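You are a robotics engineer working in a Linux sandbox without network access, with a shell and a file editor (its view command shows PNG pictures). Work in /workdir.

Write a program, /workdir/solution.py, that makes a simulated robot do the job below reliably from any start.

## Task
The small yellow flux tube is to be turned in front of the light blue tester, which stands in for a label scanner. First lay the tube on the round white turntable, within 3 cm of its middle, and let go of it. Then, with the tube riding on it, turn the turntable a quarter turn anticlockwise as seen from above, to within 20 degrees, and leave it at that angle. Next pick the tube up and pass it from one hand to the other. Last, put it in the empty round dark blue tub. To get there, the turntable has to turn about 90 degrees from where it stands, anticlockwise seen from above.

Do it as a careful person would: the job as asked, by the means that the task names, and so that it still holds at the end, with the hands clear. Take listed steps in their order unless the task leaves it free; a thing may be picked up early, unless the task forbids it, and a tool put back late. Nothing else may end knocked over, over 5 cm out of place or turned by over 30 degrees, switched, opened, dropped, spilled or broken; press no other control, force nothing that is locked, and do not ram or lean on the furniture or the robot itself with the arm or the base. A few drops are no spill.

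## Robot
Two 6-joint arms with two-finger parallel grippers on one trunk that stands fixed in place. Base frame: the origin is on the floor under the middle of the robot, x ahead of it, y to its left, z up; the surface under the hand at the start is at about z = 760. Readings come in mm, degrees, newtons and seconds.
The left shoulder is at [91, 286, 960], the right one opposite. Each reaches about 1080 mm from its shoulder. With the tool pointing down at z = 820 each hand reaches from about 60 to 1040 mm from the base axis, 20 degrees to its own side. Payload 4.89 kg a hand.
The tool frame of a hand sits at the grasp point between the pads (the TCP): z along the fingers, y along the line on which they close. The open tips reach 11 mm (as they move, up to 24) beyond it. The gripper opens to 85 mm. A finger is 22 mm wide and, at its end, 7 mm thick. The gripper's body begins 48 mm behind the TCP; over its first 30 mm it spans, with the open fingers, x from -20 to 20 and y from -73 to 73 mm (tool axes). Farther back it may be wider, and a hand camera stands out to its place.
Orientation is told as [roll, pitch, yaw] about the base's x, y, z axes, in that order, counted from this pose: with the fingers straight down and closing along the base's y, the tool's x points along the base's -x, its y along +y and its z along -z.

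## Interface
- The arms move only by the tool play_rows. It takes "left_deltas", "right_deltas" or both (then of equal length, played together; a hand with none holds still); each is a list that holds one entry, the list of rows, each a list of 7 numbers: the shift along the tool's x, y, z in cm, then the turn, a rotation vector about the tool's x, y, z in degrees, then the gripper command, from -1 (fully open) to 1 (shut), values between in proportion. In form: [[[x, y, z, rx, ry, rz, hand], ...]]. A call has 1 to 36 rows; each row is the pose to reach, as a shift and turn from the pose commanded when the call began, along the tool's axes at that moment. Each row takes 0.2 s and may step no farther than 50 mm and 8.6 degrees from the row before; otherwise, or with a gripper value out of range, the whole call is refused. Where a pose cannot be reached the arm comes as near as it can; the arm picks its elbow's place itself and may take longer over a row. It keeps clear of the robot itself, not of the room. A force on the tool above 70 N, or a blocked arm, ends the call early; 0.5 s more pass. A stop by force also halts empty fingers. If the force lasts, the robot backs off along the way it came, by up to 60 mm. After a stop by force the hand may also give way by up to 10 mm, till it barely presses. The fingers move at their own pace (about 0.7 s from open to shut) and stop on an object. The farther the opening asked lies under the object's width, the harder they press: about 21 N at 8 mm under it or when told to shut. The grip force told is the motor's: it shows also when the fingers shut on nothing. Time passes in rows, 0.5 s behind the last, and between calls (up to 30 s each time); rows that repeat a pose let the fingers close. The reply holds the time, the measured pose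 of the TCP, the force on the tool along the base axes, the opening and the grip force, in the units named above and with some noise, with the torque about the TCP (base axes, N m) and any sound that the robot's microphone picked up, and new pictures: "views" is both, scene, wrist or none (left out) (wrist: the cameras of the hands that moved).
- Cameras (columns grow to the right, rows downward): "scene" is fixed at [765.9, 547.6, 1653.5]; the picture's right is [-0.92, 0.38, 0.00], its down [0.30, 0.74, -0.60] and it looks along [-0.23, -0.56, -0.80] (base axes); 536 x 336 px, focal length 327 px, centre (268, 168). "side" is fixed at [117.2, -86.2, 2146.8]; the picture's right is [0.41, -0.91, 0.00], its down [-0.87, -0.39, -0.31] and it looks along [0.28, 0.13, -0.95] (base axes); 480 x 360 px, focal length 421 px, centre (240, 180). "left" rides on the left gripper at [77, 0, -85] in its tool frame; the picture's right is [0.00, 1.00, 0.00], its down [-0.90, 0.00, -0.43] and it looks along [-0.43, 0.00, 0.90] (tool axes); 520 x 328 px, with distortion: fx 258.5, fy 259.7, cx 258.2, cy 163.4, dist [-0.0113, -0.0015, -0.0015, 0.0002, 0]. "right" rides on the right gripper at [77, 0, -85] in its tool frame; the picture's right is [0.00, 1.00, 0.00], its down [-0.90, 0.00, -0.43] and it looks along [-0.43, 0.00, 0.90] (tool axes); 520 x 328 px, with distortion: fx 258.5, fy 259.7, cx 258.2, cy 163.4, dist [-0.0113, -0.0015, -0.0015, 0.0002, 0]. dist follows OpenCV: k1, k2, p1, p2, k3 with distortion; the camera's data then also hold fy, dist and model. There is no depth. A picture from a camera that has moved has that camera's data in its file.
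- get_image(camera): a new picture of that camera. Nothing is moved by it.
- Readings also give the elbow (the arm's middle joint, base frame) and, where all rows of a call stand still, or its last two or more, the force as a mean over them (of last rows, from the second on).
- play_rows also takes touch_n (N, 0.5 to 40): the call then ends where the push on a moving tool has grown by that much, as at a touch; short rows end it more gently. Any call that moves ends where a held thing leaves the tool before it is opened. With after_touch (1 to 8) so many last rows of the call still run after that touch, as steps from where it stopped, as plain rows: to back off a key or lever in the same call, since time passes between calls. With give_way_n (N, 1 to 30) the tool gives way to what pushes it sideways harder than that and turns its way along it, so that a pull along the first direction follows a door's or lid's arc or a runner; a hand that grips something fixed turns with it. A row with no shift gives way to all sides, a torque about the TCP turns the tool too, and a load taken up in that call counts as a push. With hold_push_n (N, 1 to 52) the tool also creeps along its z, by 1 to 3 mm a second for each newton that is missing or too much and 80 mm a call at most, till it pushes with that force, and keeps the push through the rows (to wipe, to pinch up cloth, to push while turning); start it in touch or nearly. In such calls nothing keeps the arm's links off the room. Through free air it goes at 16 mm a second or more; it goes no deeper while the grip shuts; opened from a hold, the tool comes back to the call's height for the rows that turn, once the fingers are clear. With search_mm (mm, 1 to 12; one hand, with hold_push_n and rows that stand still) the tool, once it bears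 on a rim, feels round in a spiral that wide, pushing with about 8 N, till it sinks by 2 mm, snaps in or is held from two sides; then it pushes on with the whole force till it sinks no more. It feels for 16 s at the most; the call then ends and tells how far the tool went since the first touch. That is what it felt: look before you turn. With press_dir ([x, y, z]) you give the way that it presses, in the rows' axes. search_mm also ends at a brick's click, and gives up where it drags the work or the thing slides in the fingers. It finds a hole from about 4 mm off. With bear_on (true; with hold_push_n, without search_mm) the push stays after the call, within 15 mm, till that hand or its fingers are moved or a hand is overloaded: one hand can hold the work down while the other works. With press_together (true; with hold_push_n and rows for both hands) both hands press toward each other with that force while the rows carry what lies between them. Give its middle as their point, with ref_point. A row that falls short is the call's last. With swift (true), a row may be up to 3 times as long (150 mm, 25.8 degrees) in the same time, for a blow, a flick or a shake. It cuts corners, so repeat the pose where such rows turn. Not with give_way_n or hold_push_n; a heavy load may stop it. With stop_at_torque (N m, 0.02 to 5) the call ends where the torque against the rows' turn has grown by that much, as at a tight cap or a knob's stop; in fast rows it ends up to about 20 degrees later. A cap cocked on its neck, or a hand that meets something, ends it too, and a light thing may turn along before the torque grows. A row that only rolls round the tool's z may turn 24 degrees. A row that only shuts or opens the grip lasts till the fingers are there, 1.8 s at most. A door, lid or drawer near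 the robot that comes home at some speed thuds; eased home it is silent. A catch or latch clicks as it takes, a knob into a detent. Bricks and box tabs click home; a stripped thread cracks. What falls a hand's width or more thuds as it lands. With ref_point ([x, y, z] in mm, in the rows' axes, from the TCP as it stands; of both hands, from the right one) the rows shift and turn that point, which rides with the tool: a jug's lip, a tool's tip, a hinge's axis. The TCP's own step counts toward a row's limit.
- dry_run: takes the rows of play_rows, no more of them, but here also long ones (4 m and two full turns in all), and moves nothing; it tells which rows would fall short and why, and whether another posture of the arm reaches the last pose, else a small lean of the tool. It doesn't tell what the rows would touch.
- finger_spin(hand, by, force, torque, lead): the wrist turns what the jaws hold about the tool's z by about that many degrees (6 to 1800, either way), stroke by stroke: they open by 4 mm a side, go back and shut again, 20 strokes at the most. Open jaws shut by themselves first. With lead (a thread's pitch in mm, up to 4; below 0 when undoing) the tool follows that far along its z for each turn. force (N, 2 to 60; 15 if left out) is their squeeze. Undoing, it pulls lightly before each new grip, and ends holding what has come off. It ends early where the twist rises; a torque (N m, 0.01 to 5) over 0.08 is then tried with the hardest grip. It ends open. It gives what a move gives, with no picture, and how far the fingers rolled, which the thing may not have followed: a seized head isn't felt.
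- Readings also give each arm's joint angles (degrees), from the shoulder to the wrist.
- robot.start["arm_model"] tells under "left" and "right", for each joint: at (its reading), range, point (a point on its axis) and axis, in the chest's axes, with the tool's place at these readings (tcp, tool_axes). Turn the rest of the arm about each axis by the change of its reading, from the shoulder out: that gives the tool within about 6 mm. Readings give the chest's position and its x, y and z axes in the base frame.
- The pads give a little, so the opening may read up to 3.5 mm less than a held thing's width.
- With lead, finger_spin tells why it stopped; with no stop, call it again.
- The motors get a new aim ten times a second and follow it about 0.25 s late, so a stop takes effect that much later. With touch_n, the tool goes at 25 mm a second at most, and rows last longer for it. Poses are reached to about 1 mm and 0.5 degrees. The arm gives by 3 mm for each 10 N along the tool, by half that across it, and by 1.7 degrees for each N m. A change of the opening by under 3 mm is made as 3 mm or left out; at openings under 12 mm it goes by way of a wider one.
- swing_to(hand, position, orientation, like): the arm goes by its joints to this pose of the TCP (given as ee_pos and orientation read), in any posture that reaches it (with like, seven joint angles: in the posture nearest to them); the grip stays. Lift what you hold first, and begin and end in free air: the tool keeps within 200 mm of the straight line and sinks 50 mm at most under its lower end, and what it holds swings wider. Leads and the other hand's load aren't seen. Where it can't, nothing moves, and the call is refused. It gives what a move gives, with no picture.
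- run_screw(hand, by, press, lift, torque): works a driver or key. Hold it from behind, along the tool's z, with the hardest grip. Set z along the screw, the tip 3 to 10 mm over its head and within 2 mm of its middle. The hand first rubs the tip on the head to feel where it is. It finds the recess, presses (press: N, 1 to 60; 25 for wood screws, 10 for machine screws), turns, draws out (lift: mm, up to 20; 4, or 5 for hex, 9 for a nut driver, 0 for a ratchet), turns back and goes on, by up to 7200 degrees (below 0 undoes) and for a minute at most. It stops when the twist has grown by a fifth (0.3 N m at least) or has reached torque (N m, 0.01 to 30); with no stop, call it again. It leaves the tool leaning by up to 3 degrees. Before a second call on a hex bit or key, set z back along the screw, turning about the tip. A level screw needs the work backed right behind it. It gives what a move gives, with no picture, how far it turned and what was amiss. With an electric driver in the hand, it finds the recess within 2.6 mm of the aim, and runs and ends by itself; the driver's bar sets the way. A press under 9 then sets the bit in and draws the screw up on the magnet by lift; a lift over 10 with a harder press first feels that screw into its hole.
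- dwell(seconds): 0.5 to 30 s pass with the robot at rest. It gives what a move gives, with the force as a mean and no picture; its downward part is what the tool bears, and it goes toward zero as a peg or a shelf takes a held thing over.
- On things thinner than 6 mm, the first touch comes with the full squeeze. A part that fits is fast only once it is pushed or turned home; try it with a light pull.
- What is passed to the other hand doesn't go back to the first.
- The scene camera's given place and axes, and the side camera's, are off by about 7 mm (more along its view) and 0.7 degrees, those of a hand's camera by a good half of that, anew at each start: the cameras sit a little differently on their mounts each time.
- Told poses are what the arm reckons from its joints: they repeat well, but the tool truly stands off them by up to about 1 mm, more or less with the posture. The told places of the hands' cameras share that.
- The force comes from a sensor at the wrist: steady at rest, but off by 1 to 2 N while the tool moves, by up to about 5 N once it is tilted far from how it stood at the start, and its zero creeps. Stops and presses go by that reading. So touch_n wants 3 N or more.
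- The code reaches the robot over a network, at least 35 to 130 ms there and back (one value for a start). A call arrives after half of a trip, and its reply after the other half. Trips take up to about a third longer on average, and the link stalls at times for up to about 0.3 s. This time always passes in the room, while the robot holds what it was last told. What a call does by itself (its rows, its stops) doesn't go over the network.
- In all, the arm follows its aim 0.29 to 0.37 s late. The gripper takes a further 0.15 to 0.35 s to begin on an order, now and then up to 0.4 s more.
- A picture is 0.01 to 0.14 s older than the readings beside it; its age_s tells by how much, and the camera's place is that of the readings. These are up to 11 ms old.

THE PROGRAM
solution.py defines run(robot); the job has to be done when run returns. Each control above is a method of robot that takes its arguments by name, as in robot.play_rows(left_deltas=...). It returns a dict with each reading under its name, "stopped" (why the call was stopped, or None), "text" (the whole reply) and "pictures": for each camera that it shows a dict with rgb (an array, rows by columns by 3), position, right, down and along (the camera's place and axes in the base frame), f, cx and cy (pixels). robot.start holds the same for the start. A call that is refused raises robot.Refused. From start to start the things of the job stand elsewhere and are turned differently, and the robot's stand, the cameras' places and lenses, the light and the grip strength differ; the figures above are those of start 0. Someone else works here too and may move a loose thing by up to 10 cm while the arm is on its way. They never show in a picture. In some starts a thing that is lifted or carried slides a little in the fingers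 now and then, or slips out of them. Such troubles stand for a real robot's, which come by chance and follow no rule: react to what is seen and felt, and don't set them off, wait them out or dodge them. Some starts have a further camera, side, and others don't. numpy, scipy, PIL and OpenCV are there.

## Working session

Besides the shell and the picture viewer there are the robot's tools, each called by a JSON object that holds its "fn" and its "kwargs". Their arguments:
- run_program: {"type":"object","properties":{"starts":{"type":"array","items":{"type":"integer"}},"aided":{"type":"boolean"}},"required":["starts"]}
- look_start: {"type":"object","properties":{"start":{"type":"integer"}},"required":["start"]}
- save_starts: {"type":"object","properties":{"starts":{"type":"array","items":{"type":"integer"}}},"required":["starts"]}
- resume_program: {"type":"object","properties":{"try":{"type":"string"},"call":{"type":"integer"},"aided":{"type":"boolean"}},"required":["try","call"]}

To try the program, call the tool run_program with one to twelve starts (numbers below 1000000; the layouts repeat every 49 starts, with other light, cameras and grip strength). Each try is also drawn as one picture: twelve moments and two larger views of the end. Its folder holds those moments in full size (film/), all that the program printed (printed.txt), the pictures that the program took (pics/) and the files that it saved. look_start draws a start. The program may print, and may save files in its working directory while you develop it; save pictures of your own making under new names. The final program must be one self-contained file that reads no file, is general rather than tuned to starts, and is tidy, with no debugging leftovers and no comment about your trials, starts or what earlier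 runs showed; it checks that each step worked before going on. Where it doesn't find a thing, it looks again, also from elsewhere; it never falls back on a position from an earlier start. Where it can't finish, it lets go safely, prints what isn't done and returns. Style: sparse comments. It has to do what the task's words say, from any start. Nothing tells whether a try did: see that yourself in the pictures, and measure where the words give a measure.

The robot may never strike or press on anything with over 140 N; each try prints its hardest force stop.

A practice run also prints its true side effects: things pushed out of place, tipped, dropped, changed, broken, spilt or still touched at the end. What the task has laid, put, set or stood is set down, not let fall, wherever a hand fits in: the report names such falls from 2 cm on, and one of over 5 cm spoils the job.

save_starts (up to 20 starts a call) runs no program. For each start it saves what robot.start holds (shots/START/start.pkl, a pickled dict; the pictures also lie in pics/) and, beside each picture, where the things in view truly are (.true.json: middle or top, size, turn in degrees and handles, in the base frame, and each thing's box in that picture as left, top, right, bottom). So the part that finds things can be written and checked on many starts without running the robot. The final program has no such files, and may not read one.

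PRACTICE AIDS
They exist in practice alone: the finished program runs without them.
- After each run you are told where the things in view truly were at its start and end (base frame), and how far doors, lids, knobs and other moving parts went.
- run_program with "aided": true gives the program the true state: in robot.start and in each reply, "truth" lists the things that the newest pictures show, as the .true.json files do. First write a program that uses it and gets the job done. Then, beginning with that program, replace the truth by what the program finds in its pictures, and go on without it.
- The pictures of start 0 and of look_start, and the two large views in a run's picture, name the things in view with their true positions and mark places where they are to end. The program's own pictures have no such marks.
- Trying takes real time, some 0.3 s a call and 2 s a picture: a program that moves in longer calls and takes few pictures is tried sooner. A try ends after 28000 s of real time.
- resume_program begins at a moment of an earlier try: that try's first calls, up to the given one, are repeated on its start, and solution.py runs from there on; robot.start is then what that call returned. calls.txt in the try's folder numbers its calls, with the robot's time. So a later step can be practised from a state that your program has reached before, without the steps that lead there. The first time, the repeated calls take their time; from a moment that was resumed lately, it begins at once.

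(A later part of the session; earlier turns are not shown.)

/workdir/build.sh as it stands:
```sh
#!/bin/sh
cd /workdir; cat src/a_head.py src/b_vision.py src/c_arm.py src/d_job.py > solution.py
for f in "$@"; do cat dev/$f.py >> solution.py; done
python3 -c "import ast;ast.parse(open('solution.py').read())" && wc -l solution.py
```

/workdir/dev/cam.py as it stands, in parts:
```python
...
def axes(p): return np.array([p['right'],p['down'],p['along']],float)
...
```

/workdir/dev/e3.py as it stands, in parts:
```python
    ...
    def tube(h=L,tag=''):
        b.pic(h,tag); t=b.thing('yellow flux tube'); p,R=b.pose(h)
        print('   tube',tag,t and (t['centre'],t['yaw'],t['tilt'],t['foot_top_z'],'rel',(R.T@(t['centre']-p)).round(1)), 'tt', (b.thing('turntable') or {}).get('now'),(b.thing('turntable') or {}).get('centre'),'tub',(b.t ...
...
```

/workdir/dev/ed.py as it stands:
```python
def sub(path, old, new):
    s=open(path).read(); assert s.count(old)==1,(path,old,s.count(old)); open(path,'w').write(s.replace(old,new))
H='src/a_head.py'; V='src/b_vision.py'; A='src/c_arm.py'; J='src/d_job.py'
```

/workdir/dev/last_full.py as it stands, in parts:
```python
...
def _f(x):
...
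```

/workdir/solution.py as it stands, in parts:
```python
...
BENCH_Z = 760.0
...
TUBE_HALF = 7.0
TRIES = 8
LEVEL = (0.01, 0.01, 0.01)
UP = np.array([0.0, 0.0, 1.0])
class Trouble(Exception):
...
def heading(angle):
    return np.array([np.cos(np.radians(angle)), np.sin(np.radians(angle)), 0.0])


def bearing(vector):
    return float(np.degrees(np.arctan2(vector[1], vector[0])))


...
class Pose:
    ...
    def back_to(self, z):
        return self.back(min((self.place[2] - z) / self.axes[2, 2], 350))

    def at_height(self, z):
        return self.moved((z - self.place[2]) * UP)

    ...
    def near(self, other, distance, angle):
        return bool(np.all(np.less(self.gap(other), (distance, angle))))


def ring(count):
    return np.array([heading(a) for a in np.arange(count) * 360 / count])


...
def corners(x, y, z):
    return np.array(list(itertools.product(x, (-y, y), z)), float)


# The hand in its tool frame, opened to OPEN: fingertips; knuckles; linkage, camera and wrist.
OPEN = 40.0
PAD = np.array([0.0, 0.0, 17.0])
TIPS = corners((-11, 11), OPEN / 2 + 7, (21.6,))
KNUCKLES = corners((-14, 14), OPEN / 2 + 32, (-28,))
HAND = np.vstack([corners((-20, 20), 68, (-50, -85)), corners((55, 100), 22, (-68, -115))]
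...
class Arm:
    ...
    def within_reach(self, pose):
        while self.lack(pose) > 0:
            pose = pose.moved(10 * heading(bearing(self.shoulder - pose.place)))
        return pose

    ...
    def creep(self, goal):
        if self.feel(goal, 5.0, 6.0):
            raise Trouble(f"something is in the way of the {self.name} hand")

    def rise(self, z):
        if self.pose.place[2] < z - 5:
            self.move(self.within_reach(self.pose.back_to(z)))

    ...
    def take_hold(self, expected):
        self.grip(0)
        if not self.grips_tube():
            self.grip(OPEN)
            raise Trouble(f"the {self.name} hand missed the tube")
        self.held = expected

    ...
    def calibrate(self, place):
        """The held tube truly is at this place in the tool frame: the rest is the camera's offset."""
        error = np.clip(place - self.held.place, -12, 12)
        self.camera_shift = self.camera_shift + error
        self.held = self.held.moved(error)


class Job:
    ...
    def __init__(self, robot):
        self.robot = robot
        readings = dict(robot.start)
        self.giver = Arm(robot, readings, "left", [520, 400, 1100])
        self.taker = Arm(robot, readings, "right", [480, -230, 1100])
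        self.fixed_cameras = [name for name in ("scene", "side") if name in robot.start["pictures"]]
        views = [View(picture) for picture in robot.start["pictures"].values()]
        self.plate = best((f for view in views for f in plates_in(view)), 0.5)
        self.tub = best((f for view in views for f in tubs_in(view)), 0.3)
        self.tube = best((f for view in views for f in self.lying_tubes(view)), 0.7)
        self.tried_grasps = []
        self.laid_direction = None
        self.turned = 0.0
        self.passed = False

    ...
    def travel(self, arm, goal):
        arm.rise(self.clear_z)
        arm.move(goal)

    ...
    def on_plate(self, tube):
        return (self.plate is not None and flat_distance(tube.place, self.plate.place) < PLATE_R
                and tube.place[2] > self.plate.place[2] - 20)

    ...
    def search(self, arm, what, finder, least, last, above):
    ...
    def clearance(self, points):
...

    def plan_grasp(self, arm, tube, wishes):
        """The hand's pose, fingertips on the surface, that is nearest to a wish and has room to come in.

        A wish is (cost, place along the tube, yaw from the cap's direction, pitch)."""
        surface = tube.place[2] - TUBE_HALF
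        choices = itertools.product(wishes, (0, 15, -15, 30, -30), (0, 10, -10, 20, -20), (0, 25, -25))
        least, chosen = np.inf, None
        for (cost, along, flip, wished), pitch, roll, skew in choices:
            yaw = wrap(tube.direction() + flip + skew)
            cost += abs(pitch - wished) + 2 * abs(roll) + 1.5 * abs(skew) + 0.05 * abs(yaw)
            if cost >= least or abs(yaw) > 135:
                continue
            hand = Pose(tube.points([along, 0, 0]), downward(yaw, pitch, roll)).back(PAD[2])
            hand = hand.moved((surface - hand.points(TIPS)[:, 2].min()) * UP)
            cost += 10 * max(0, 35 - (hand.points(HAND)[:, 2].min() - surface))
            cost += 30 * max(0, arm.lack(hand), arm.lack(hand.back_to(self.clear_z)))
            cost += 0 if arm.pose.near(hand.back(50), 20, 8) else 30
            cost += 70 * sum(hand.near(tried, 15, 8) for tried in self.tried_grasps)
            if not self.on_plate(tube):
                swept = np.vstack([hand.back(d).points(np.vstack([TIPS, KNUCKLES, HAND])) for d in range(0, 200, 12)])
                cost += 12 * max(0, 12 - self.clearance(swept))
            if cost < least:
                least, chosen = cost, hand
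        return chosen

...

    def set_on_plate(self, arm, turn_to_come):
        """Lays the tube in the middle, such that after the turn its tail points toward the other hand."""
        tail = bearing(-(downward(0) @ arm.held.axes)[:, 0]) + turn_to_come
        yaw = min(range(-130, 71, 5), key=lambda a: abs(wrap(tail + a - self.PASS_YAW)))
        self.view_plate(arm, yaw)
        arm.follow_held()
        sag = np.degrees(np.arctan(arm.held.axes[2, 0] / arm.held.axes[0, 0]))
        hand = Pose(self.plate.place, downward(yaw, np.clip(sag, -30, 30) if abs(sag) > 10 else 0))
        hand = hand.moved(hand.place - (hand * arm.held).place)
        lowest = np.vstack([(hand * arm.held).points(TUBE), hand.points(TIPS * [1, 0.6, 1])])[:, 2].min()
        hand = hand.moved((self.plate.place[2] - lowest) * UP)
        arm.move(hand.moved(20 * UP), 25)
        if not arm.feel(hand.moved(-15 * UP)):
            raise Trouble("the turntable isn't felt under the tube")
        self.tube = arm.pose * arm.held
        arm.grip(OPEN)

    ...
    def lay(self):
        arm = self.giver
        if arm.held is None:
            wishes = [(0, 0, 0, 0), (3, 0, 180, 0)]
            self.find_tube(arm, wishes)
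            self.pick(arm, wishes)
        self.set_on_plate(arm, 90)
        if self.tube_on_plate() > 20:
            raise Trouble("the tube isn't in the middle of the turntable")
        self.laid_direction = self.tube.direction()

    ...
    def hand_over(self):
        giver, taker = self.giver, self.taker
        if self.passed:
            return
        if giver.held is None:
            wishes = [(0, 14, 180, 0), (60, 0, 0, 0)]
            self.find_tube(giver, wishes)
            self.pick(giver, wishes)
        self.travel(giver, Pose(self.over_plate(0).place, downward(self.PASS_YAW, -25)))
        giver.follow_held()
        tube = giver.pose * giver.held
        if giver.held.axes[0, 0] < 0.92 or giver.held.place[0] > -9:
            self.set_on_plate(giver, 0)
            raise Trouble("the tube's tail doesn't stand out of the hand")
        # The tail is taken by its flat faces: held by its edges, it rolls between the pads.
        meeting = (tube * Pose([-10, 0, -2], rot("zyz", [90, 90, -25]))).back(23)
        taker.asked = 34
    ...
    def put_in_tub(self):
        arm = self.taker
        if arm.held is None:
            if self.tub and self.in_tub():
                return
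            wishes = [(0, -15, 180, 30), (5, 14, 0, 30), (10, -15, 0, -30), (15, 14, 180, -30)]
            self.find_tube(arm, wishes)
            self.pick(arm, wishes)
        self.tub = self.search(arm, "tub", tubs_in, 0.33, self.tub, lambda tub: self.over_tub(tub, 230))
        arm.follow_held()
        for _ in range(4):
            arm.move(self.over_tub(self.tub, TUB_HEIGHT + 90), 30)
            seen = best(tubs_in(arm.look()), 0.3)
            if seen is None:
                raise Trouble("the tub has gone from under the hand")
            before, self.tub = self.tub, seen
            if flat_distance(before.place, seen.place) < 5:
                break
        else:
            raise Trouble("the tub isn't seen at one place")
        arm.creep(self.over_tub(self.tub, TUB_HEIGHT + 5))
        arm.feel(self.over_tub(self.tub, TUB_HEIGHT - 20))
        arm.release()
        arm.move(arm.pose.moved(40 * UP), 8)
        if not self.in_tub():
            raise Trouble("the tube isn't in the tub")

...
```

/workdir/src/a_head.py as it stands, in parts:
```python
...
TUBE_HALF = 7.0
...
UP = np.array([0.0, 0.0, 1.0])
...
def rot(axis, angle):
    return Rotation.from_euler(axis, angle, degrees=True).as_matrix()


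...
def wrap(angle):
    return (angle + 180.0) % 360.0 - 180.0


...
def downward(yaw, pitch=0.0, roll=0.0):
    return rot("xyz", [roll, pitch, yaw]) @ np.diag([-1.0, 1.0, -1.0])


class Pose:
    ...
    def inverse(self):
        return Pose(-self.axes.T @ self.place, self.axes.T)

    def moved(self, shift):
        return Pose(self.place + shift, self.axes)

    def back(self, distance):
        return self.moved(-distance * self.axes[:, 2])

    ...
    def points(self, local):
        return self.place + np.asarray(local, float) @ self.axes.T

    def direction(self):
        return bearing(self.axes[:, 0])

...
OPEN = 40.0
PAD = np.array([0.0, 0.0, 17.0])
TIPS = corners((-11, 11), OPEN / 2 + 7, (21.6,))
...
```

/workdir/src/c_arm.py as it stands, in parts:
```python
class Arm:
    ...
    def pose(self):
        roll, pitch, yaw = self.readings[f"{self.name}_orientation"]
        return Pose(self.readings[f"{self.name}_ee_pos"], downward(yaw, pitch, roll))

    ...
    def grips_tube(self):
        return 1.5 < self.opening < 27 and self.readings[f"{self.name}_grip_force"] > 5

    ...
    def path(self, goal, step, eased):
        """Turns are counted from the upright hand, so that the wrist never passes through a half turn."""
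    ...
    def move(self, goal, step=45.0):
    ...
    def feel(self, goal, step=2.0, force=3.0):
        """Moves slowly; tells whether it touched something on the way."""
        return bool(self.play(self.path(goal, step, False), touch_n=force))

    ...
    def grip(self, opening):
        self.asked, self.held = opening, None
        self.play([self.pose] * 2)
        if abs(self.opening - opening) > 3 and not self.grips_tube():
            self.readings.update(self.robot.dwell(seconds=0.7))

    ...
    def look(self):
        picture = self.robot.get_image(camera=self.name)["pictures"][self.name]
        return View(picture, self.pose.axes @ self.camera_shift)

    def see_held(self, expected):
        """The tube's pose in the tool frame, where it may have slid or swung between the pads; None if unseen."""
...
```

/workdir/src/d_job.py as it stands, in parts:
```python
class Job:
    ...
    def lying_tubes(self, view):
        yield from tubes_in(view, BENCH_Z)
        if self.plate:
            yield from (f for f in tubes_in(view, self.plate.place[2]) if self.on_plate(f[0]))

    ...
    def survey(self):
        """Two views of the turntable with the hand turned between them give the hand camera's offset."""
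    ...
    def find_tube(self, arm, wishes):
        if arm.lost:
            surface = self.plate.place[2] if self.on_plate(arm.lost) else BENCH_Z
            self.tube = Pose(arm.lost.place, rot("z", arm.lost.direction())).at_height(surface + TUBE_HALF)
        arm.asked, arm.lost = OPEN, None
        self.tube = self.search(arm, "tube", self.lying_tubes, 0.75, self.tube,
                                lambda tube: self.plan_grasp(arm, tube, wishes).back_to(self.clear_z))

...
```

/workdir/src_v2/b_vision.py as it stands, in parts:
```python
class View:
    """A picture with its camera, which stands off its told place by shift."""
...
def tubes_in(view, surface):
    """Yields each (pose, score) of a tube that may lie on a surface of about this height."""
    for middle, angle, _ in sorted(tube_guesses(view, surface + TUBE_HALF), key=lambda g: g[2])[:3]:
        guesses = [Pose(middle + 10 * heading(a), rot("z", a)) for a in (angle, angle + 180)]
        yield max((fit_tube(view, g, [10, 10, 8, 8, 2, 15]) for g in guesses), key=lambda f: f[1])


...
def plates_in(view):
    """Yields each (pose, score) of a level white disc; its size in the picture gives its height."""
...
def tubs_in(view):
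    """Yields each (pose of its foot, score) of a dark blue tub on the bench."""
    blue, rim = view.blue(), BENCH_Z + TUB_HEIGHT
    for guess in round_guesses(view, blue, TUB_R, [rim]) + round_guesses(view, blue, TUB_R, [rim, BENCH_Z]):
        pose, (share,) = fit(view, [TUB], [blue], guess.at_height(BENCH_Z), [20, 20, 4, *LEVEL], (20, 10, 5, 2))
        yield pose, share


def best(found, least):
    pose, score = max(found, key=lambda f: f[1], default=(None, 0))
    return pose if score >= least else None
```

View /workdir/dev/v.png

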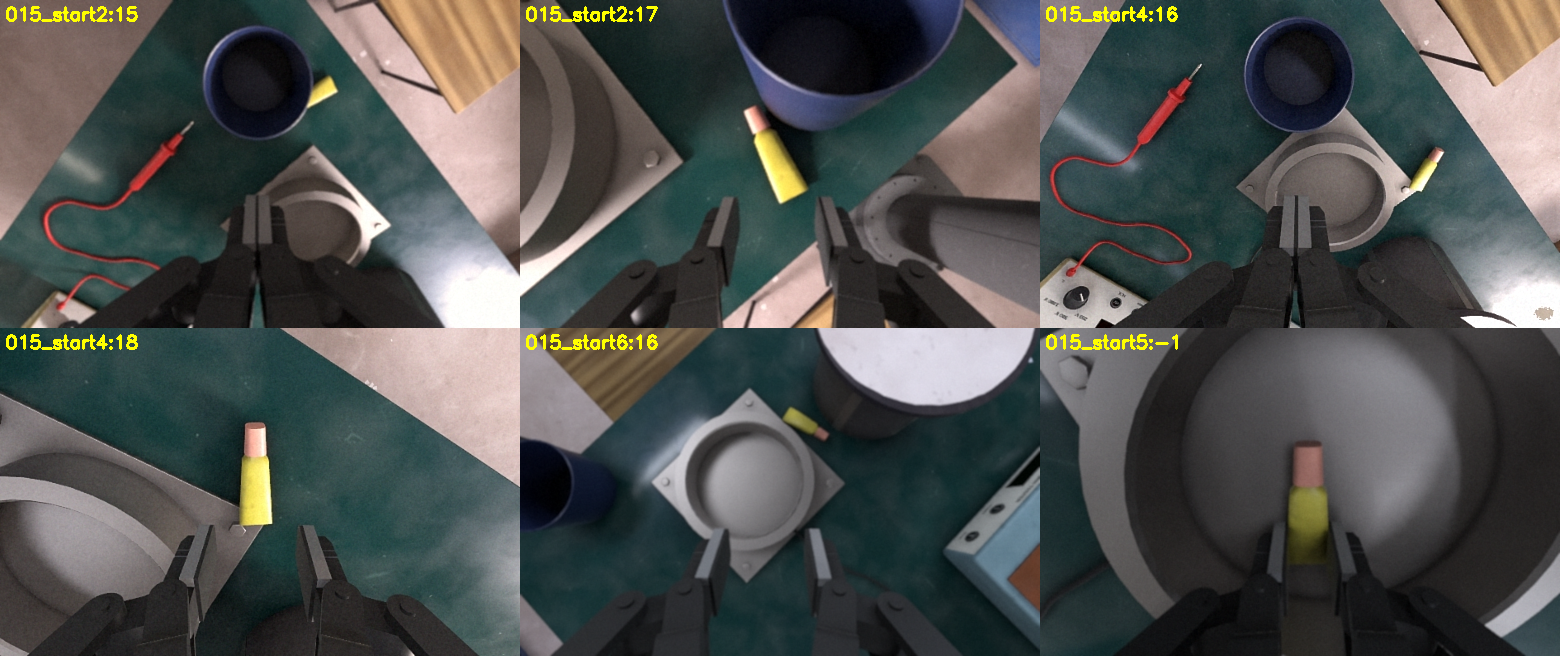

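```bash
cd /workdir && cat > dev/study.py <<'E'


def run(robot):
    job = Job(robot); job.survey(); arm = job.giver
    sets = [[(0,0,0,0),(5,15,0,0),(5,-15,0,0),(5,30,0,0),(5,-30,0,0),(10,30,0,0),(10,-30,0,0),(0,30,0,0),(0,-30,0,0),(-8,0,0,0),(14,30,0,0),(14,-30,0,0),(8,40,0,0),(8,-40,0,0)],
            [(8,0,10,0),(8,0,15,0),(8,0,20,0),(8,0,0,25),(8,0,0,-25),(8,30,0,25),(8,-30,0,25),(8,30,10,25),(8,30,-10,25),(8,-30,10,25),(8,-30,-10,25),(8,15,10,0),(8,30,0,35),(8,-30,0,35)]]
    k = int(robot.start['pictures']['scene']['rgb'].sum()) 
    job.find_tube(arm, [(0,0,0,0)])
    home = job.tube
    for along, pitch, roll, skew in sets[0 if home.place[0] < 780 else 1]:
        def plan(arm_, tube, wishes):
            hand = Pose(tube.points([along,0,0]), downward(wrap(tube.direction()+skew), pitch, roll)).back(PAD[2])
            return hand.moved((tube.place[2]-TUBE_HALF - hand.points(TIPS)[:,2].min())*UP)
        arm.asked = OPEN
        g = plan(arm, job.tube, 0); arm.move(g.back(55))
        job.tube = best(job.lying_tubes(arm.look()), 0.7)
        g = plan(arm, job.tube, 0); arm.move(g.back(20), 20); arm.feel(g.back(-15))
        z0 = arm.pose.place[2]; low = arm.pose.points(TIPS)[:,2].min()
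        arm.move(arm.pose.moved(2*UP)); z1 = arm.pose.place[2]; arm.grip(0); p = arm.pose
        msg = f"{along,pitch,roll,skew} tips {low:.1f} lift {z1-z0:.1f} rise {p.place[2]-z1:.1f} Fz {arm.readings['left_contact_force'][2]} op {arm.opening}"
        if arm.grips_tube():
            arm.move(p.moved(15*UP)); arm.move(p.moved([0,25,15]));arm.move(p.moved(15*UP))
            msg += f" after {arm.opening}"
            if arm.grips_tube():
                e = arm.see_held(p.inverse()*Pose(job.tube.place, rot('z', job.tube.direction()+skew)))
                msg += f" held {_f(e)}"
            arm.feel(p.moved(-3*UP))
        print(msg)
        arm.grip(OPEN); arm.move(arm.pose.back(55))
        job.tube = best(job.lying_tubes(arm.look()), 0.6) or job.tube
E
./build.sh trace study
```

```text
869 solution.py
```

{"fn": "run_program", "kwargs": {"starts": [69,70], "aided": true}}

```text
start 69: the program ran to its end; ended at 313 s after 205 calls; force stops 0; side effects: none; picture: runs/016_start69/film.png
truly, at the start (base frame, mm): yellow flux tube middle [732.0, 409.0, 767.0], turned -45.0 degrees; turntable plate top [721.0, 127.0, 912.0], turned -135.0 degrees; turntable middle [721.0, 127.0, 906.0], turned to 0.0 degrees (shut 0.0, open 360.0); dark blue tub middle [383.0, -49.0, 803.0], turned -48.0 degrees; turntable base middle [721.0, 127.0, 895.0], turned -135.0 degrees; red test probe middle [432.0, -219.0, 769.0], turned 135.0 degrees; unwound stator core middle [721.0, 127.0, 825.0], turned -135.0 degrees
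truly, at the end (base frame, mm): yellow flux tube middle [727.0, 403.0, 767.0], turned -40.0 degrees; turntable plate top [721.0, 127.0, 912.0], turned -135.0 degrees; turntable middle [721.0, 127.0, 906.0], turned to 0.0 degrees (shut 0.0, open 360.0); dark blue tub middle [383.0, -49.0, 803.0], turned -48.0 degrees; unwound stator core middle [721.0, 127.0, 825.0], turned -135.0 degrees; turntable base middle [721.0, 127.0, 895.0], turned -135.0 degrees; phase insulation paper middle [944.0, 242.0, 760.0], its own corners [[944.0, 274.0, 760.0], [916.0, 262.0, 760.0], [943.0, 208.0, 760.0], [964.0, 241.0, 760.0]], 100% lying open; phase insulation paper middle [968.0, 278.0, 760.0], its own corners [[963.0, 307.0, 760.0], [946.0, 257.0, 761.0], [971.0, 254.0, 760.0], [988.0, 280.0, 761.0]], 100% lying open; red test probe middle [432.0, -219.0, 769.0], turned 135.0 degrees; phase insulation paper middle [937.0, 178.0, 760.0], its own corners [[943.0, 198.0, 760.0], [910.0, 158.0, 760.0], [910.0, 158.0, 760.0], [967.0, 167.0, 760.0]], 100% lying open; phase insulation paper middle [1047.0, 359.0, 761.0], its own corners [[1042.0, 380.0, 760.0], [1027.0, 355.0, 760.0], [1032.0, 332.0, 761.0], [1076.0, 361.0, 761.0]], 100% lying open; phase insulation paper middle [1045.0, 325.0, 760.0], its own corners [[1059.0, 352.0, 760.0], [1017.0, 319.0, 760.0], [1048.0, 305.0, 760.0], [1069.0, 331.0, 760.0]], 100% lying open; probe lead middle [612.0, -339.0, 764.0]; phase insulation paper middle [1059.0, 354.0, 760.0], its own corners [[1057.0, 387.0, 760.0], [1035.0, 334.0, 760.0], [1055.0, 325.0, 760.0], [1079.0, 355.0, 760.0]], 100% lying open; test voltage dial middle [721.0, -403.0, 820.0], turned to 0.0 degrees (shut 0.0, open 100.0); earth lead middle [729.0, -182.0, 766.0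]
truly, parts that move: turntable turns from 0 (shut) to 360 (open) degrees: 0 at the start, 0 to 0 on the way, 0 at the end; test voltage dial turns from 0 (shut) to 100 (open) degrees: 0 at the start, 0 to 0 on the way, 0 at the end; coil tester power key slides from 0 (shut) to 2 (open) mm: -0 at the start, -0 to -0 on the way, -0 at the end; coil tester test key slides from 0 (shut) to 2 (open) mm: -0 at the start, -0 to -0 on the way, -0 at the end
(0, 0, 0, 0) tips 760.7 lift 2.1 rise 0.0 Fz 0.1 op 18.7 after 18.7 held P[0.6,-0.3,18.7][180,-2,179]
(5, 15, 0, 0) tips 760.7 lift 1.9 rise 0.0 Fz -0.1 op 17.6 after 17.6 held P[4.3,-0.6,22.7][180,13,180]
(5, -15, 0, 0) tips 760.6 lift 2.2 rise 0.0 Fz 0.0 op 18.0 after 18.0 held P[6.3,-0.5,19.2][-179,-16,180]
(5, 30, 0, 0) tips 760.4 lift 2.3 rise -0.1 Fz 0.0 op 16.7 after 16.7 held P[0.9,-0.4,26.0][-180,27,180]
(5, -30, 0, 0) tips 760.7 lift 2.0 rise 0.1 Fz 0.3 op 18.0 after 18.0 held P[6.2,-0.7,20.5][-178,-30,180]
(10, 30, 0, 0) tips 760.5 lift 2.3 rise 0.0 Fz -0.5 op 16.0 after 16.0 held P[5.8,-0.5,29.3][-179,29,179]
(10, -30, 0, 0) tips 760.7 lift 2.2 rise -0.1 Fz 0.3 op 17.6 after 17.6 held P[11.3,-0.7,17.0][-177,-31,180]
(0, 30, 0, 0) tips 760.6 lift 2.1 rise -0.1 Fz -0.5 op 17.3 after 17.3 held P[-3.4,-0.4,23.0][-180,29,180]
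(0, -30, 0, 0) tips 760.6 lift 2.2 rise 0.0 Fz 0.1 op 18.7 after 18.7 held P[2.0,-0.3,23.0][-177,-30,179]
(-8, 0, 0, 0) tips 760.8 lift 1.9 rise 0.0 Fz 0.2 op 20.0 after 20.0 held P[-7.6,-0.8,18.3][-179,-1,180]
(14, 30, 0, 0) tips 760.4 lift 2.0 rise -0.1 Fz -0.9 op 15.7 after 15.7 held P[9.8,-0.4,30.2][-178,29,-180]
(14, -30, 0, 0) tips 760.7 lift 2.2 rise 0.0 Fz 0.4 op 16.7 after 16.7 held P[15.0,-0.7,15.5][-178,-30,-180]
(8, 40, 0, 0) tips 760.5 lift 2.2 rise 0.1 Fz -0.8 op 16.4 after 16.4 held P[1.7,-0.3,30.0][-179,38,-180]
(8, -40, 0, 0) tips 760.6 lift 2.2 rise -0.1 Fz 0.3 op 17.6 after 17.6 held P[9.2,-0.6,19.1][-176,-40,179]

start 70: the program crashed; ended at 116 s after 76 calls; force stops 0; side effects: none; picture: runs/016_start70/film.png
truly, at the start (base frame, mm): yellow flux tube middle [851.0, 319.0, 767.0], turned -45.0 degrees; turntable plate top [757.0, 92.0, 912.0], turned -135.0 degrees; turntable middle [757.0, 92.0, 906.0], turned to 0.0 degrees (shut 0.0, open 360.0); dark blue tub middle [368.0, -80.0, 803.0], turned -11.0 degrees; red test probe middle [467.0, -254.0, 769.0], turned 135.0 degrees; unwound stator core middle [757.0, 92.0, 825.0], turned -135.0 degrees
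truly, at the end (base frame, mm): yellow flux tube middle [857.0, 326.0, 767.0], turned -51.0 degrees; turntable plate top [757.0, 92.0, 912.0], turned -135.0 degrees; turntable middle [757.0, 92.0, 906.0], turned to 0.0 degrees (shut 0.0, open 360.0); dark blue tub middle [368.0, -80.0, 803.0], turned -11.0 degrees; phase insulation paper middle [1003.0, 243.0, 760.0], its own corners [[998.0, 272.0, 760.0], [982.0, 221.0, 761.0], [1006.0, 218.0, 760.0], [1023.0, 244.0, 761.0]], 100% lying open; phase insulation paper middle [979.0, 207.0, 760.0], its own corners [[979.0, 238.0, 760.0], [952.0, 227.0, 760.0], [978.0, 173.0, 760.0], [999.0, 205.0, 760.0]], 100% lying open; phase insulation paper middle [1043.0, 259.0, 760.0], its own corners [[1067.0, 283.0, 760.0], [1013.0, 267.0, 760.0], [1037.0, 240.0, 760.0], [1071.0, 252.0, 760.0]], 100% lying open; phase insulation paper middle [972.0, 142.0, 760.0], its own corners [[979.0, 163.0, 760.0], [945.0, 122.0, 760.0], [945.0, 122.0, 760.0], [1002.0, 132.0, 760.0]], 100% lying open; phase insulation paper middle [1082.0, 324.0, 761.0], its own corners [[1078.0, 345.0, 760.0], [1062.0, 320.0, 760.0], [1067.0, 297.0, 761.0], [1111.0, 326.0, 761.0]], 100% lying open; phase insulation paper middle [1080.0, 289.0, 760.0], its own corners [[1095.0, 316.0, 760.0], [1052.0, 284.0, 760.0], [1084.0, 270.0, 760.0], [1104.0, 295.0, 760.0]], 100% lying open; phase insulation paper middle [1094.0, 319.0, 760.0], its own corners [[1093.0, 351.0, 760.0], [1070.0, 299.0, 760.0], [1090.0, 289.0, 760.0], [1115.0, 320.0, 760.0]], 100% lying open; unwound stator core middle [757.0, 92.0, 825.0], turned -135.0 degrees; turntable base middle [757.0, 92.0, 895.0], turned -135.0 degrees; red test probe middle [467.0, -254.0, 769.0], turned 135.0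 degrees; orange lacing hook middle [1192.0, 545.0, 765.0], turned -26.0 degrees; coil tester power key middle [905.0, -85.0, 796.0], slid to -0.0 (shut 0.0, open 2.0)
truly, parts that move: turntable turns from 0 (shut) to 360 (open) degrees: 0 at the start, 0 to 0 on the way, 0 at the end; test voltage dial turns from 0 (shut) to 100 (open) degrees: 0 at the start, 0 to 0 on the way, 0 at the end; coil tester power key slides from 0 (shut) to 2 (open) mm: -0 at the start, -0 to -0 on the way, -0 at the end; coil tester test key slides from 0 (shut) to 2 (open) mm: -0 at the start, -0 to -0 on the way, -0 at the end
(8, 0, 10, 0) tips 760.6 lift 2.3 rise -0.1 Fz -0.1 op 18.0 after 18.0 held P[8.0,0.5,23.1][170,-3,-179]
(8, 0, 15, 0) tips 760.3 lift 2.3 rise 0.6 Fz 2.8 op 16.0 after 16.0 held P[8.1,0.3,24.9][166,-3,-177]
(8, 0, 20, 0) tips 760.1 lift 2.4 rise 3.7 Fz 6.0 op 0.0
(8, 0, 0, 25) tips 761.0 lift 2.1 rise 0.0 Fz 0.4 op 18.0 after 18.0 held P[6.9,0.1,19.3][180,-3,-178]
(8, 0, 0, -25) tips 760.8 lift 2.2 rise 0.0 Fz 0.0 op 17.7 after 17.7 held P[8.6,0.3,19.0][-180,-3,178]
Traceback (most recent call last):
  File "solution.py", line 854, in run
    g = plan(arm, job.tube, 0); arm.move(g.back(55))
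                                ~~~~~~~~^^^^^^^^^^^^
  File "solution.py", line 799, in w
    r = fn(*a, **k)
  File "solution.py", line 374, in move
    raise Trouble(f"the {self.name} arm can't reach {goal.place.round()}")
<run_path>.Trouble: the left arm can't reach [894. 304. 830.]
```

```bash
cd /workdir && python3 - <<'E'
import re
s=open('dev/study.py').read()
s=s.replace("sets[0 if home.place[0] < 780 else 1]","[(8,30,0,25),(8,-30,0,25),(8,30,10,25),(8,30,-10,25),(8,-30,10,25),(8,-30,-10,25),(8,15,10,0),(8,40,10,25),(8,40,-10,25),(8,-40,10,-25),(8,-40,-10,-25),(3,30,10,-25),(3,-30,-10,25),(3,0,10,0),(3,0,-10,0),(8,-30,0,33),(8,30,0,-33)]")
open('dev/study.py','w').write(s)
E
./build.sh trace study
```

```text
869 solution.py
```

{"fn": "run_program", "kwargs": {"starts": [69], "aided": true}}

```text
start 69: the program crashed; ended at 45 s after 25 calls; force stops 0; side effects: none; picture: runs/017_start69/film.png
truly, at the start (base frame, mm): yellow flux tube middle [732.0, 409.0, 767.0], turned -45.0 degrees; turntable plate top [721.0, 127.0, 912.0], turned -135.0 degrees; turntable middle [721.0, 127.0, 906.0], turned to 0.0 degrees (shut 0.0, open 360.0); dark blue tub middle [383.0, -49.0, 803.0], turned -48.0 degrees; turntable base middle [721.0, 127.0, 895.0], turned -135.0 degrees; red test probe middle [432.0, -219.0, 769.0], turned 135.0 degrees; unwound stator core middle [721.0, 127.0, 825.0], turned -135.0 degrees
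truly, at the end (base frame, mm): yellow flux tube middle [728.0, 405.0, 767.0], turned -21.0 degrees; turntable plate top [721.0, 127.0, 912.0], turned -135.0 degrees; turntable middle [721.0, 127.0, 906.0], turned to 0.0 degrees (shut 0.0, open 360.0); dark blue tub middle [383.0, -49.0, 803.0], turned -48.0 degrees; unwound stator core middle [721.0, 127.0, 825.0], turned -135.0 degrees; turntable base middle [721.0, 127.0, 895.0], turned -135.0 degrees; phase insulation paper middle [944.0, 242.0, 760.0], its own corners [[944.0, 274.0, 760.0], [916.0, 262.0, 760.0], [943.0, 208.0, 760.0], [964.0, 241.0, 760.0]], 100% lying open; phase insulation paper middle [968.0, 278.0, 760.0], its own corners [[963.0, 307.0, 760.0], [946.0, 257.0, 761.0], [971.0, 254.0, 760.0], [988.0, 280.0, 761.0]], 100% lying open; phase insulation paper middle [937.0, 178.0, 760.0], its own corners [[943.0, 198.0, 760.0], [910.0, 158.0, 760.0], [910.0, 158.0, 760.0], [967.0, 167.0, 760.0]], 100% lying open; red test probe middle [432.0, -219.0, 769.0], turned 135.0 degrees; phase insulation paper middle [1047.0, 359.0, 761.0], its own corners [[1042.0, 380.0, 760.0], [1027.0, 355.0, 760.0], [1032.0, 332.0, 761.0], [1076.0, 361.0, 761.0]], 100% lying open; phase insulation paper middle [1059.0, 354.0, 760.0], its own corners [[1057.0, 387.0, 760.0], [1035.0, 334.0, 760.0], [1055.0, 325.0, 760.0], [1079.0, 355.0, 760.0]], 100% lying open; probe lead middle [612.0, -339.0, 764.0]; test voltage dial middle [721.0, -403.0, 820.0], turned to 0.0 degrees (shut 0.0, open 100.0); earth lead middle [729.0, -182.0, 766.0]; high voltage key middle [767.0, -371.0, 797.0], slid to -0.0 (shut 0.0, open 2.0)
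truly, parts that move: turntable turns from 0 (shut) to 360 (open) degrees: 0 at the start, 0 to 0 on the way, 0 at the end; test voltage dial turns from 0 (shut) to 100 (open) degrees: 0 at the start, 0 to 0 on the way, 0 at the end; coil tester power key slides from 0 (shut) to 2 (open) mm: -0 at the start, -0 to -0 on the way, -0 at the end; coil tester test key slides from 0 (shut) to 2 (open) mm: -0 at the start, -0 to -0 on the way, -0 at the end; high voltage key slides from 0 (shut) to 2 (open) mm: -0 at the start, -0 to -0 on the way, -0 at the end
(8, 30, 0, 25) tips 760.5 lift 2.2 rise 0.5 Fz 0.5 op 16.4 after 16.4 held P[4.4,-0.7,29.4][-179,24,-178]
Traceback (most recent call last):
  File "solution.py", line 855, in run
    job.tube = best(job.lying_tubes(arm.look()), 0.7)
               ~~~~^^^^^^^^^^^^^^^^^^^^^^^^^^^^^^^^^^
  File "solution.py", line 812, in best
    found = list(found); r = _best(found, least)
  File "solution.py", line 467, in lying_tubes
    yield from (f for f in tubes_in(view, self.plate.place[2]) if self.on_plate(f[0]))
  File "solution.py", line 467, in <genexpr>
    yield from (f for f in tubes_in(view, self.plate.place[2]) if self.on_plate(f[0]))
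                           ~~~~~~~~^^^^^^^^^^^^^^^^^^^^^^^^^^^
  File "solution.py", line 256, in tubes_in
    yield max((fit_tube(view, g, [10, 10, 8, 8, 2, 15]) for g in guesses), key=lambda f: f[1])
          ~~~^^^^^^^^^^^^^^^^^^^^^^^^^^^^^^^^^^^^^^^^^^^^^^^^^^^^^^^^^^^^^^^^^^^^^^^^^^^^^^^^^
  File "solution.py", line 256, in <genexpr>
    yield max((fit_tube(view, g, [10, 10, 8, 8, 2, 15]) for g in guesses), key=lambda f: f[1])
               ~~~~~~~~^^^^^^^^^^^^^^^^^^^^^^^^^^^^^^^^
  File "solution.py", line 238, in fit_tube
    pose, (body, cap) = fit(view, (BODY, CAP), tube_masks(view, guess), guess, np.array(leeway), (7, 4, 2, 1))
                        ~~~^^^^^^^^^^^^^^^^^^^^^^^^^^^^^^^^^^^^^^^^^^^^^^^^^^^^^^^^^^^^^^^^^^^^^^^^^^^^^^^^^^^
  File "solution.py", line 216, in fit
    local, pixels, normals, free = outline(view, pose_of(d), part, [p for p in parts if p is not part])
                                   ~~~~~~~^^^^^^^^^^^^^^^^^^^^^^^^^^^^^^^^^^^^^^^^^^^^^^^^^^^^^^^^^^^^^
  File "solution.py", line 187, in outline
    side = sides[np.searchsorted(run, at, side="right") - 1]
           ~~~~~^^^^^^^^^^^^^^^^^^^^^^^^^^^^^^^^^^^^^^^^^^^^
IndexError: index 1 is out of bounds for axis 0 with size 1
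```

```bash
cd /workdir && python3 - <<'E'
import sys;sys.path.insert(0,'dev')
from ed import *
sub(V,'''    side = sides[np.searchsorted(run, at, side="right") - 1]
    normals = np.c_[side[:, 1], -side[:, 0]] / np.linalg.norm(side, axis=1, keepdims=True)
''','''    side = sides[np.searchsorted(run[1:-1], at, side="right")]
    normals = np.c_[side[:, 1], -side[:, 0]] / (np.linalg.norm(side, axis=1, keepdims=True) + 1e-9)
''')
sub(J,'''        if self.plate:
            yield from (f for''','''        if self.plate and view.eye[2] > self.plate.place[2] + 50:
            yield from (f for''')
E
./build.sh trace study; python3 - <<'E'
import sys;sys.path.insert(0,'/workdir')
import pickle,numpy as np, solution as S
v=S.View(pickle.load(open('/workdir/runs/015_start1/log.pkl','rb'))[6]['pic'])
print([(f[0].place.round(),f[1]) for f in S.tubes_in(v,916)], [(f[0].place.round(),round(f[1],2)) for f in S.plates_in(v)],[(f[0].place.round(),round(f[1],2)) for f in S.tubs_in(v)])
E
```

```text
869 solution.py
[(array([842., 400., 923.]), np.float64(0.0))] [] []
```

{"fn": "run_program", "kwargs": {"starts": [69], "aided": true}}

```text
start 69: the program crashed; ended at 100 s after 59 calls; force stops 0; side effects: none; picture: runs/018_start69/film.png
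truly, at the start (base frame, mm): yellow flux tube middle [732.0, 409.0, 767.0], turned -45.0 degrees; turntable plate top [721.0, 127.0, 912.0], turned -135.0 degrees; turntable middle [721.0, 127.0, 906.0], turned to 0.0 degrees (shut 0.0, open 360.0); dark blue tub middle [383.0, -49.0, 803.0], turned -48.0 degrees; turntable base middle [721.0, 127.0, 895.0], turned -135.0 degrees; red test probe middle [432.0, -219.0, 769.0], turned 135.0 degrees; unwound stator core middle [721.0, 127.0, 825.0], turned -135.0 degrees
truly, at the end (base frame, mm): yellow flux tube middle [729.0, 423.0, 767.0], turned 42.0 degrees; turntable plate top [721.0, 127.0, 912.0], turned -135.0 degrees; turntable middle [721.0, 127.0, 906.0], turned to 0.0 degrees (shut 0.0, open 360.0); dark blue tub middle [383.0, -49.0, 803.0], turned -48.0 degrees; phase insulation paper middle [968.0, 278.0, 760.0], its own corners [[963.0, 307.0, 760.0], [946.0, 257.0, 761.0], [971.0, 254.0, 760.0], [988.0, 280.0, 761.0]], 100% lying open; phase insulation paper middle [944.0, 242.0, 760.0], its own corners [[944.0, 274.0, 760.0], [916.0, 262.0, 760.0], [943.0, 208.0, 760.0], [964.0, 241.0, 760.0]], 100% lying open; unwound stator core middle [721.0, 127.0, 825.0], turned -135.0 degrees; turntable base middle [721.0, 127.0, 895.0], turned -135.0 degrees; phase insulation paper middle [937.0, 178.0, 760.0], its own corners [[943.0, 198.0, 760.0], [910.0, 158.0, 760.0], [910.0, 158.0, 760.0], [967.0, 167.0, 760.0]], 100% lying open; red test probe middle [432.0, -219.0, 769.0], turned 135.0 degrees; probe lead middle [612.0, -339.0, 764.0]; test voltage dial middle [721.0, -403.0, 820.0], turned to 0.0 degrees (shut 0.0, open 100.0); earth lead middle [729.0, -182.0, 766.0]; high voltage key middle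 [767.0, -371.0, 797.0], slid to -0.0 (shut 0.0, open 2.0)
truly, parts that move: turntable turns from 0 (shut) to 360 (open) degrees: 0 at the start, 0 to 0 on the way, 0 at the end; test voltage dial turns from 0 (shut) to 100 (open) degrees: 0 at the start, 0 to 0 on the way, 0 at the end; coil tester power key slides from 0 (shut) to 2 (open) mm: -0 at the start, -0 to -0 on the way, -0 at the end; coil tester test key slides from 0 (shut) to 2 (open) mm: -0 at the start, -0 to -0 on the way, -0 at the end; high voltage key slides from 0 (shut) to 2 (open) mm: -0 at the start, -0 to -0 on the way, -0 at the end
(8, 30, 0, 25) tips 760.5 lift 2.1 rise 0.3 Fz 0.6 op 16.4 after 16.4 held P[4.5,-0.6,29.4][-179,26,-178]
(8, -30, 0, 25) tips 760.6 lift 2.0 rise 0.3 Fz 1.0 op 17.6 after 17.6 held P[10.8,-0.4,17.9][178,-31,-177]
(8, 30, 10, 25) tips 760.3 lift 2.0 rise 0.6 Fz 1.6 op 16.4 after 16.4 held P[-0.6,0.9,32.5][169,13,-170]
Traceback (most recent call last):
  File "solution.py", line 861, in run
    arm.move(p.moved(15*UP)); arm.move(p.moved([0,25,15]));arm.move(p.moved(15*UP))
                              ~~~~~~~~^^^^^^^^^^^^^^^^^^^^
  File "solution.py", line 799, in w
    r = fn(*a, **k)
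  File "solution.py", line 371, in move
    raise Trouble(f"the {self.name} arm was stopped: {stopped}")
<run_path>.Trouble: the left arm was stopped: stopped in row 3 (left hand): the held thing left the tool; the commanded pose is now the measured one
```

```bash
cd /workdir && python3 - <<'E'
import sys,re;sys.path.insert(0,'dev')
from ed import *
s=open(H).read()
i=s.index('# The hand in its tool frame')
s=s[:i]+'''def tips(opening):
    return corners((-11, 11), opening / 2 + 7, (24 - 0.0015 * opening ** 2,))


def hand_shape(opening):
    """Points of the hand in its tool frame: fingertips, knuckles, linkage, camera and wrist."""
    return np.vstack([tips(opening), corners((-14, 14), opening / 2 + 32, (-28,)),
                      corners((-20, 20), 63 + opening / 8, (-50, -85)), corners((55, 100), 22, (-68, -115)),
                      *(45 * ring(12) - z * UP for z in (90, 130, 170, 210))])
'''
s=s.replace('''TRIES = 8
''','''OPEN = 40.0
PAD = np.array([0.0, 0.0, 17.0])
TRIES = 8
''')
open(H,'w').write(s)
s=open(J).read()
i=s.index('    def plan_grasp('); j=s.index('    def set_on_plate(')
s=s[:i]+'''    def want(self, arm, hand):
        """By how much the hand lacks reach or room to come in to this pose; below zero, there is some to spare."""
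        lack = max(arm.lack(hand), arm.lack(hand.back_to(self.clear_z)))
        if hand.place[2] > self.plate.place[2]:
            return lack
        shape = hand_shape(arm.asked)
        return max(lack, 10 - self.clearance(np.vstack([hand.back(d).points(shape) for d in range(0, 200, 12)])))

    def choose(self, arm, hands):
        """Of these (cost, pose), the best once room, reach, failed tries and the hand's present pose are counted."""
        least, chosen = np.inf, None
        for cost, hand in sorted(hands, key=lambda h: h[0]):
            yaw = abs(bearing(-hand.axes[:, 0]))
            if cost < least and yaw < 140:
                cost += 0.05 * yaw + 100 * max(0, self.want(arm, hand))
                cost += 70 * sum(hand.near(tried, 15, 8) for tried in self.tried)
                cost += 0 if arm.pose.near(hand.back(LOOK), 20, 8) else 30
                if cost < least:
                    least, chosen = cost, hand
        return chosen

    @staticmethod
    def grasps(tube, along, tail_down):
        """Hand poses with the tube's edges between the pads and the fingertips on the surface.

        along: the place on the tube; tail_down: how far its tail should hang once the hand is upright."""
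        twists = ((0, 0), (0, 25), (0, -25), (10, 0), (-10, 0))
        for flip, pitch, (roll, skew) in itertools.product((1, -1), (0, 15, -15, 30, -30), twists):
            yaw = tube.direction() + 90 * (1 - flip) + skew
            hand = Pose(tube.points([along, 0, 0]), downward(yaw, pitch, roll)).back(PAD[2])
            hand = hand.moved((tube.place[2] - TUBE_HALF - hand.points(tips(OPEN))[:, 2].min()) * UP)
            yield abs(flip * pitch - tail_down) + 3 * abs(roll) + abs(skew), hand

    @staticmethod
    def presses(tube):
        """Hand poses with the lowest edge of the shut fingertips on top of the tube."""
        for yaw, pitch, roll in itertools.product(range(-135, 136, 15), (0, 15, -15, 30, -30), (0, 20, -20, 40, -40)):
            if np.hypot(pitch, roll) < 45:
                hand = Pose(tube.points([0, 0, TUBE_HALF - 2]), downward(yaw, pitch, roll))
                ends = tips(0) @ hand.axes.T
                yield np.hypot(pitch, roll), hand.moved(-ends[ends[:, 2] < ends[:, 2].min() + 1].mean(0))

    def find_tube(self, arm, hands):
        if arm.lost:
            surface = self.plate.place[2] if self.on_plate(arm.lost) else BENCH_Z
            self.tube = Pose(arm.lost.place, rot("z", arm.lost.direction())).at_height(surface + TUBE_HALF)
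            arm.lost = None
        self.tube = self.search(arm, "tube", self.lying_tubes, 0.75, self.tube,
                                lambda tube: self.choose(arm, hands(tube)).back_to(self.clear_z))

    def approach(self, arm, hands):
        """Comes in along the fingers' line until a close look agrees with the plan."""
        planned = None
        for _ in range(6):
            hand = self.choose(arm, hands(self.tube))
            if self.want(arm, hand) > 6:
                raise Trouble("the hand has no room at the tube")
            if planned and hand.near(planned, 8, 6):
                return hand
            if not arm.pose.near(hand.back(LOOK), 20, 8):
                self.travel(arm, arm.within_reach(hand.back_to(self.clear_z)))
            if arm.feel(hand.back(LOOK), 5, 6):
                self.tried.append(hand)
                raise Trouble("something is in the way to the tube")
            seen = best(self.lying_tubes(arm.look()), 0.7)
            planned = seen and hand
            if seen:
                self.tube = seen
            else:
                self.find_tube(arm, hands)
        raise Trouble("the tube isn't seen at one place")

    def pull_out(self, arm):
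        """Shut fingertips press lightly on the tube and draw it to where there is more room."""
        arm.asked = 0
        hand = self.approach(arm, self.presses)
        self.tried.append(hand)
        shift = min(65 * ring(18), key=lambda s: self.want(arm, hand.moved(s)))
        hand = hand.moved(-0.03 * shift)
        arm.creep(hand.back(10).moved(10 * UP))
        arm.feel(hand.moved(-15 * UP))
        pressed = arm.pose.moved(-1.5 * UP)
        arm.move(pressed)
        arm.feel(pressed.moved(shift), 4, 15)
        arm.move(arm.pose.moved(15 * UP))
        arm.rise(self.clear_z)
        self.tube = self.tube.moved(shift)
        arm.asked = OPEN

    def pick(self, arm, hands):
        arm.asked = OPEN
        self.find_tube(arm, hands)
        if self.want(arm, self.choose(arm, hands(self.tube))) > 0 and not self.on_plate(self.tube):
            self.pull_out(arm)
            self.find_tube(arm, hands)
        grasp = self.approach(arm, hands)
        self.tried.append(grasp)
        arm.creep(grasp.back(28))
        if not arm.feel(grasp.back(-15)):
            raise Trouble("the fingers find no surface under the tube")
        surface = arm.pose.points(tips(OPEN))[:, 2].min()
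        arm.move(arm.pose.moved(2 * UP))
        arm.take_hold(arm.pose.inverse() * self.tube)
        arm.held = arm.see_held(arm.held)
        if arm.held is None:
            arm.grip(OPEN)
            raise Trouble("the tube isn't seen between the fingers")
        tube = arm.pose * arm.held
        arm.calibrate(arm.pose.inverse().points(tube.at_height(surface + TUBE_HALF).place) * [1, 0, 1])
        self.tried.clear()

'''+s[j:]
open(J,'w').write(s)
sub(J,'self.tried_grasps = []','self.tried = []')
sub(J,'hand.points(TIPS * [1, 0.6, 1])','hand.points(tips(arm.opening))')
sub(J,'''            wishes = [(0, 0, 0, 0), (3, 0, 180, 0)]
            self.find_tube(arm, wishes)
            self.pick(arm, wishes)
''','''            self.pick(arm, lambda tube: self.grasps(tube, 3, 0))
''')
sub(J,'''            wishes = [(0, 14, 180, 0), (60, 0, 0, 0)]
            self.find_tube(giver, wishes)
            self.pick(giver, wishes)
''','''            self.pick(giver, self.shoulder_grasps)
''')
sub(J,'''            wishes = [(0, -15, 180, 30), (5, 14, 0, 30), (10, -15, 0, -30), (15, 14, 180, -30)]
            self.find_tube(arm, wishes)
            self.pick(arm, wishes)
''','''            self.pick(arm, lambda tube: self.grasps(tube, 10, 30))
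''')
sub(J,'''    @staticmethod
    def presses(''','''    def shoulder_grasps(self, tube):
        """For passing it on, the tube is best held at its shoulder, with the cap toward the camera."""
        for cost, hand in self.grasps(tube, 14, 0):
            yield cost + (0 if hand.axes[:, 0] @ tube.axes[:, 0] > 0 else 60), hand

    @staticmethod
    def presses(''')
sub(H,'''PAD = np.array''','''LOOK = 68.0  # from this far back the hand takes its last look at the tube
PAD = np.array''')
E
grep -n "TIPS\|KNUCKLES\|HAND\b\|wishes" src/*.py; ./build.sh trace
cat > dev/t_map.py <<'E'
import sys;sys.path.insert(0,'dev');sys.path.insert(0,'.')
import pickle,numpy as np,time
import solution as S
class R: start=pickle.load(open('shots/0/start.pkl','rb'))
job=S.Job(R); job.plate=S.Pose([792,92,912]); arm=job.giver
eul=lambda g:S.Rotation.from_matrix(g.axes@S.downward(0)).as_euler('xyz',degrees=True).round().astype(int).tolist()
for b in (30,60,100):
  for r in (95,105,120,135,150,170):
    o=[]
    for phi in (0,45,90,135,180):
        t=S.Pose([*(job.plate.place+r*S.heading(b))[:2],767],S.rot('z',b+phi)); arm.asked=40
        g=job.choose(arm,job.grasps(t,3,0)); w=job.want(arm,g)
        if w>0:
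            arm.asked=0; t0=time.time(); g=job.choose(arm,job.presses(t)); o.append(f'PULL{eul(g)}{job.want(arm,g):.0f}'.replace(' ','')); dt=time.time()-t0
        else: o.append(f'{eul(g)}'.replace(' ',''))
    print(b,r,*o)
print(dt)
E
python3 dev/t_map.py
```

```text
885 solution.py
30 95 PULL[20,-30,-135]13 PULL[20,-30,-135]13 PULL[20,-30,-135]13 PULL[20,-30,-135]13 PULL[20,-30,-135]13
30 105 PULL[20,-30,-135]3 PULL[20,-30,-135]3 PULL[20,-30,-135]3 PULL[20,-30,-135]3 PULL[20,-30,-135]3
30 120 PULL[20,-30,-120]-2 [10,-30,-105] PULL[20,-30,-120]-2 PULL[20,-30,-120]-2 PULL[20,-30,-120]-2
30 135 PULL[-40,0,0]-6 [10,-30,-105] [0,-30,-85] PULL[-40,0,0]-6 PULL[-40,0,0]-6
30 150 PULL[20,-15,-120]-0 [10,-15,-105] [0,-30,-85] PULL[20,-15,-120]-0 PULL[20,-15,-120]-0
30 170 PULL[-20,-15,-15]-9 [0,-15,-80] [0,-30,-60] PULL[-20,-15,-15]-9 PULL[-20,-15,-15]-9
60 95 PULL[-40,-15,-15]7 PULL[-40,-15,-15]7 PULL[-40,-15,-15]7 PULL[-40,-15,-15]7 PULL[-40,-15,-15]7
60 105 [10,-30,-120] PULL[-40,-15,-15]3 PULL[-40,-15,-15]3 PULL[-40,-15,-15]3 [10,-30,-120]
60 120 [0,-30,-95] [0,-30,-75] PULL[0,-30,-75]-5 PULL[0,-30,-75]-5 [0,-30,-95]
60 135 [0,-15,-95] [0,-15,-75] [0,-30,-55] PULL[0,-15,-105]-1 [0,-15,-95]
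60 150 PULL[0,-15,-75]-3 [0,-15,-75] [0,-30,-55] PULL[0,-15,-75]-3 [0,-15,-95]
60 170 [0,0,-120] [0,0,-75] [-10,0,-30] [-10,0,15] [0,0,-120]
100 95 [0,-30,-80] PULL[-40,0,15]6 PULL[-40,0,15]6 PULL[-40,0,15]6 PULL[-40,0,15]6
100 105 [0,-30,-80] PULL[-40,0,0]3 PULL[-40,0,0]3 PULL[-40,0,0]3 [0,-30,-80]
100 120 [0,-30,-80] [0,-30,-35] PULL[0,-30,-45]-11 [0,-30,-125] [0,-30,-80]
100 135 [0,-15,-80] [0,-15,-35] [0,-30,-15] [0,-30,-125] [0,-15,-80]
100 150 [0,-15,-80] [0,-15,-35] [0,-30,-15] [0,-15,-125] [0,-15,-80]
100 170 [0,0,-80] [0,0,-35] [-10,0,10] [0,0,-125] [0,0,-80]
0.5462524890899658
```

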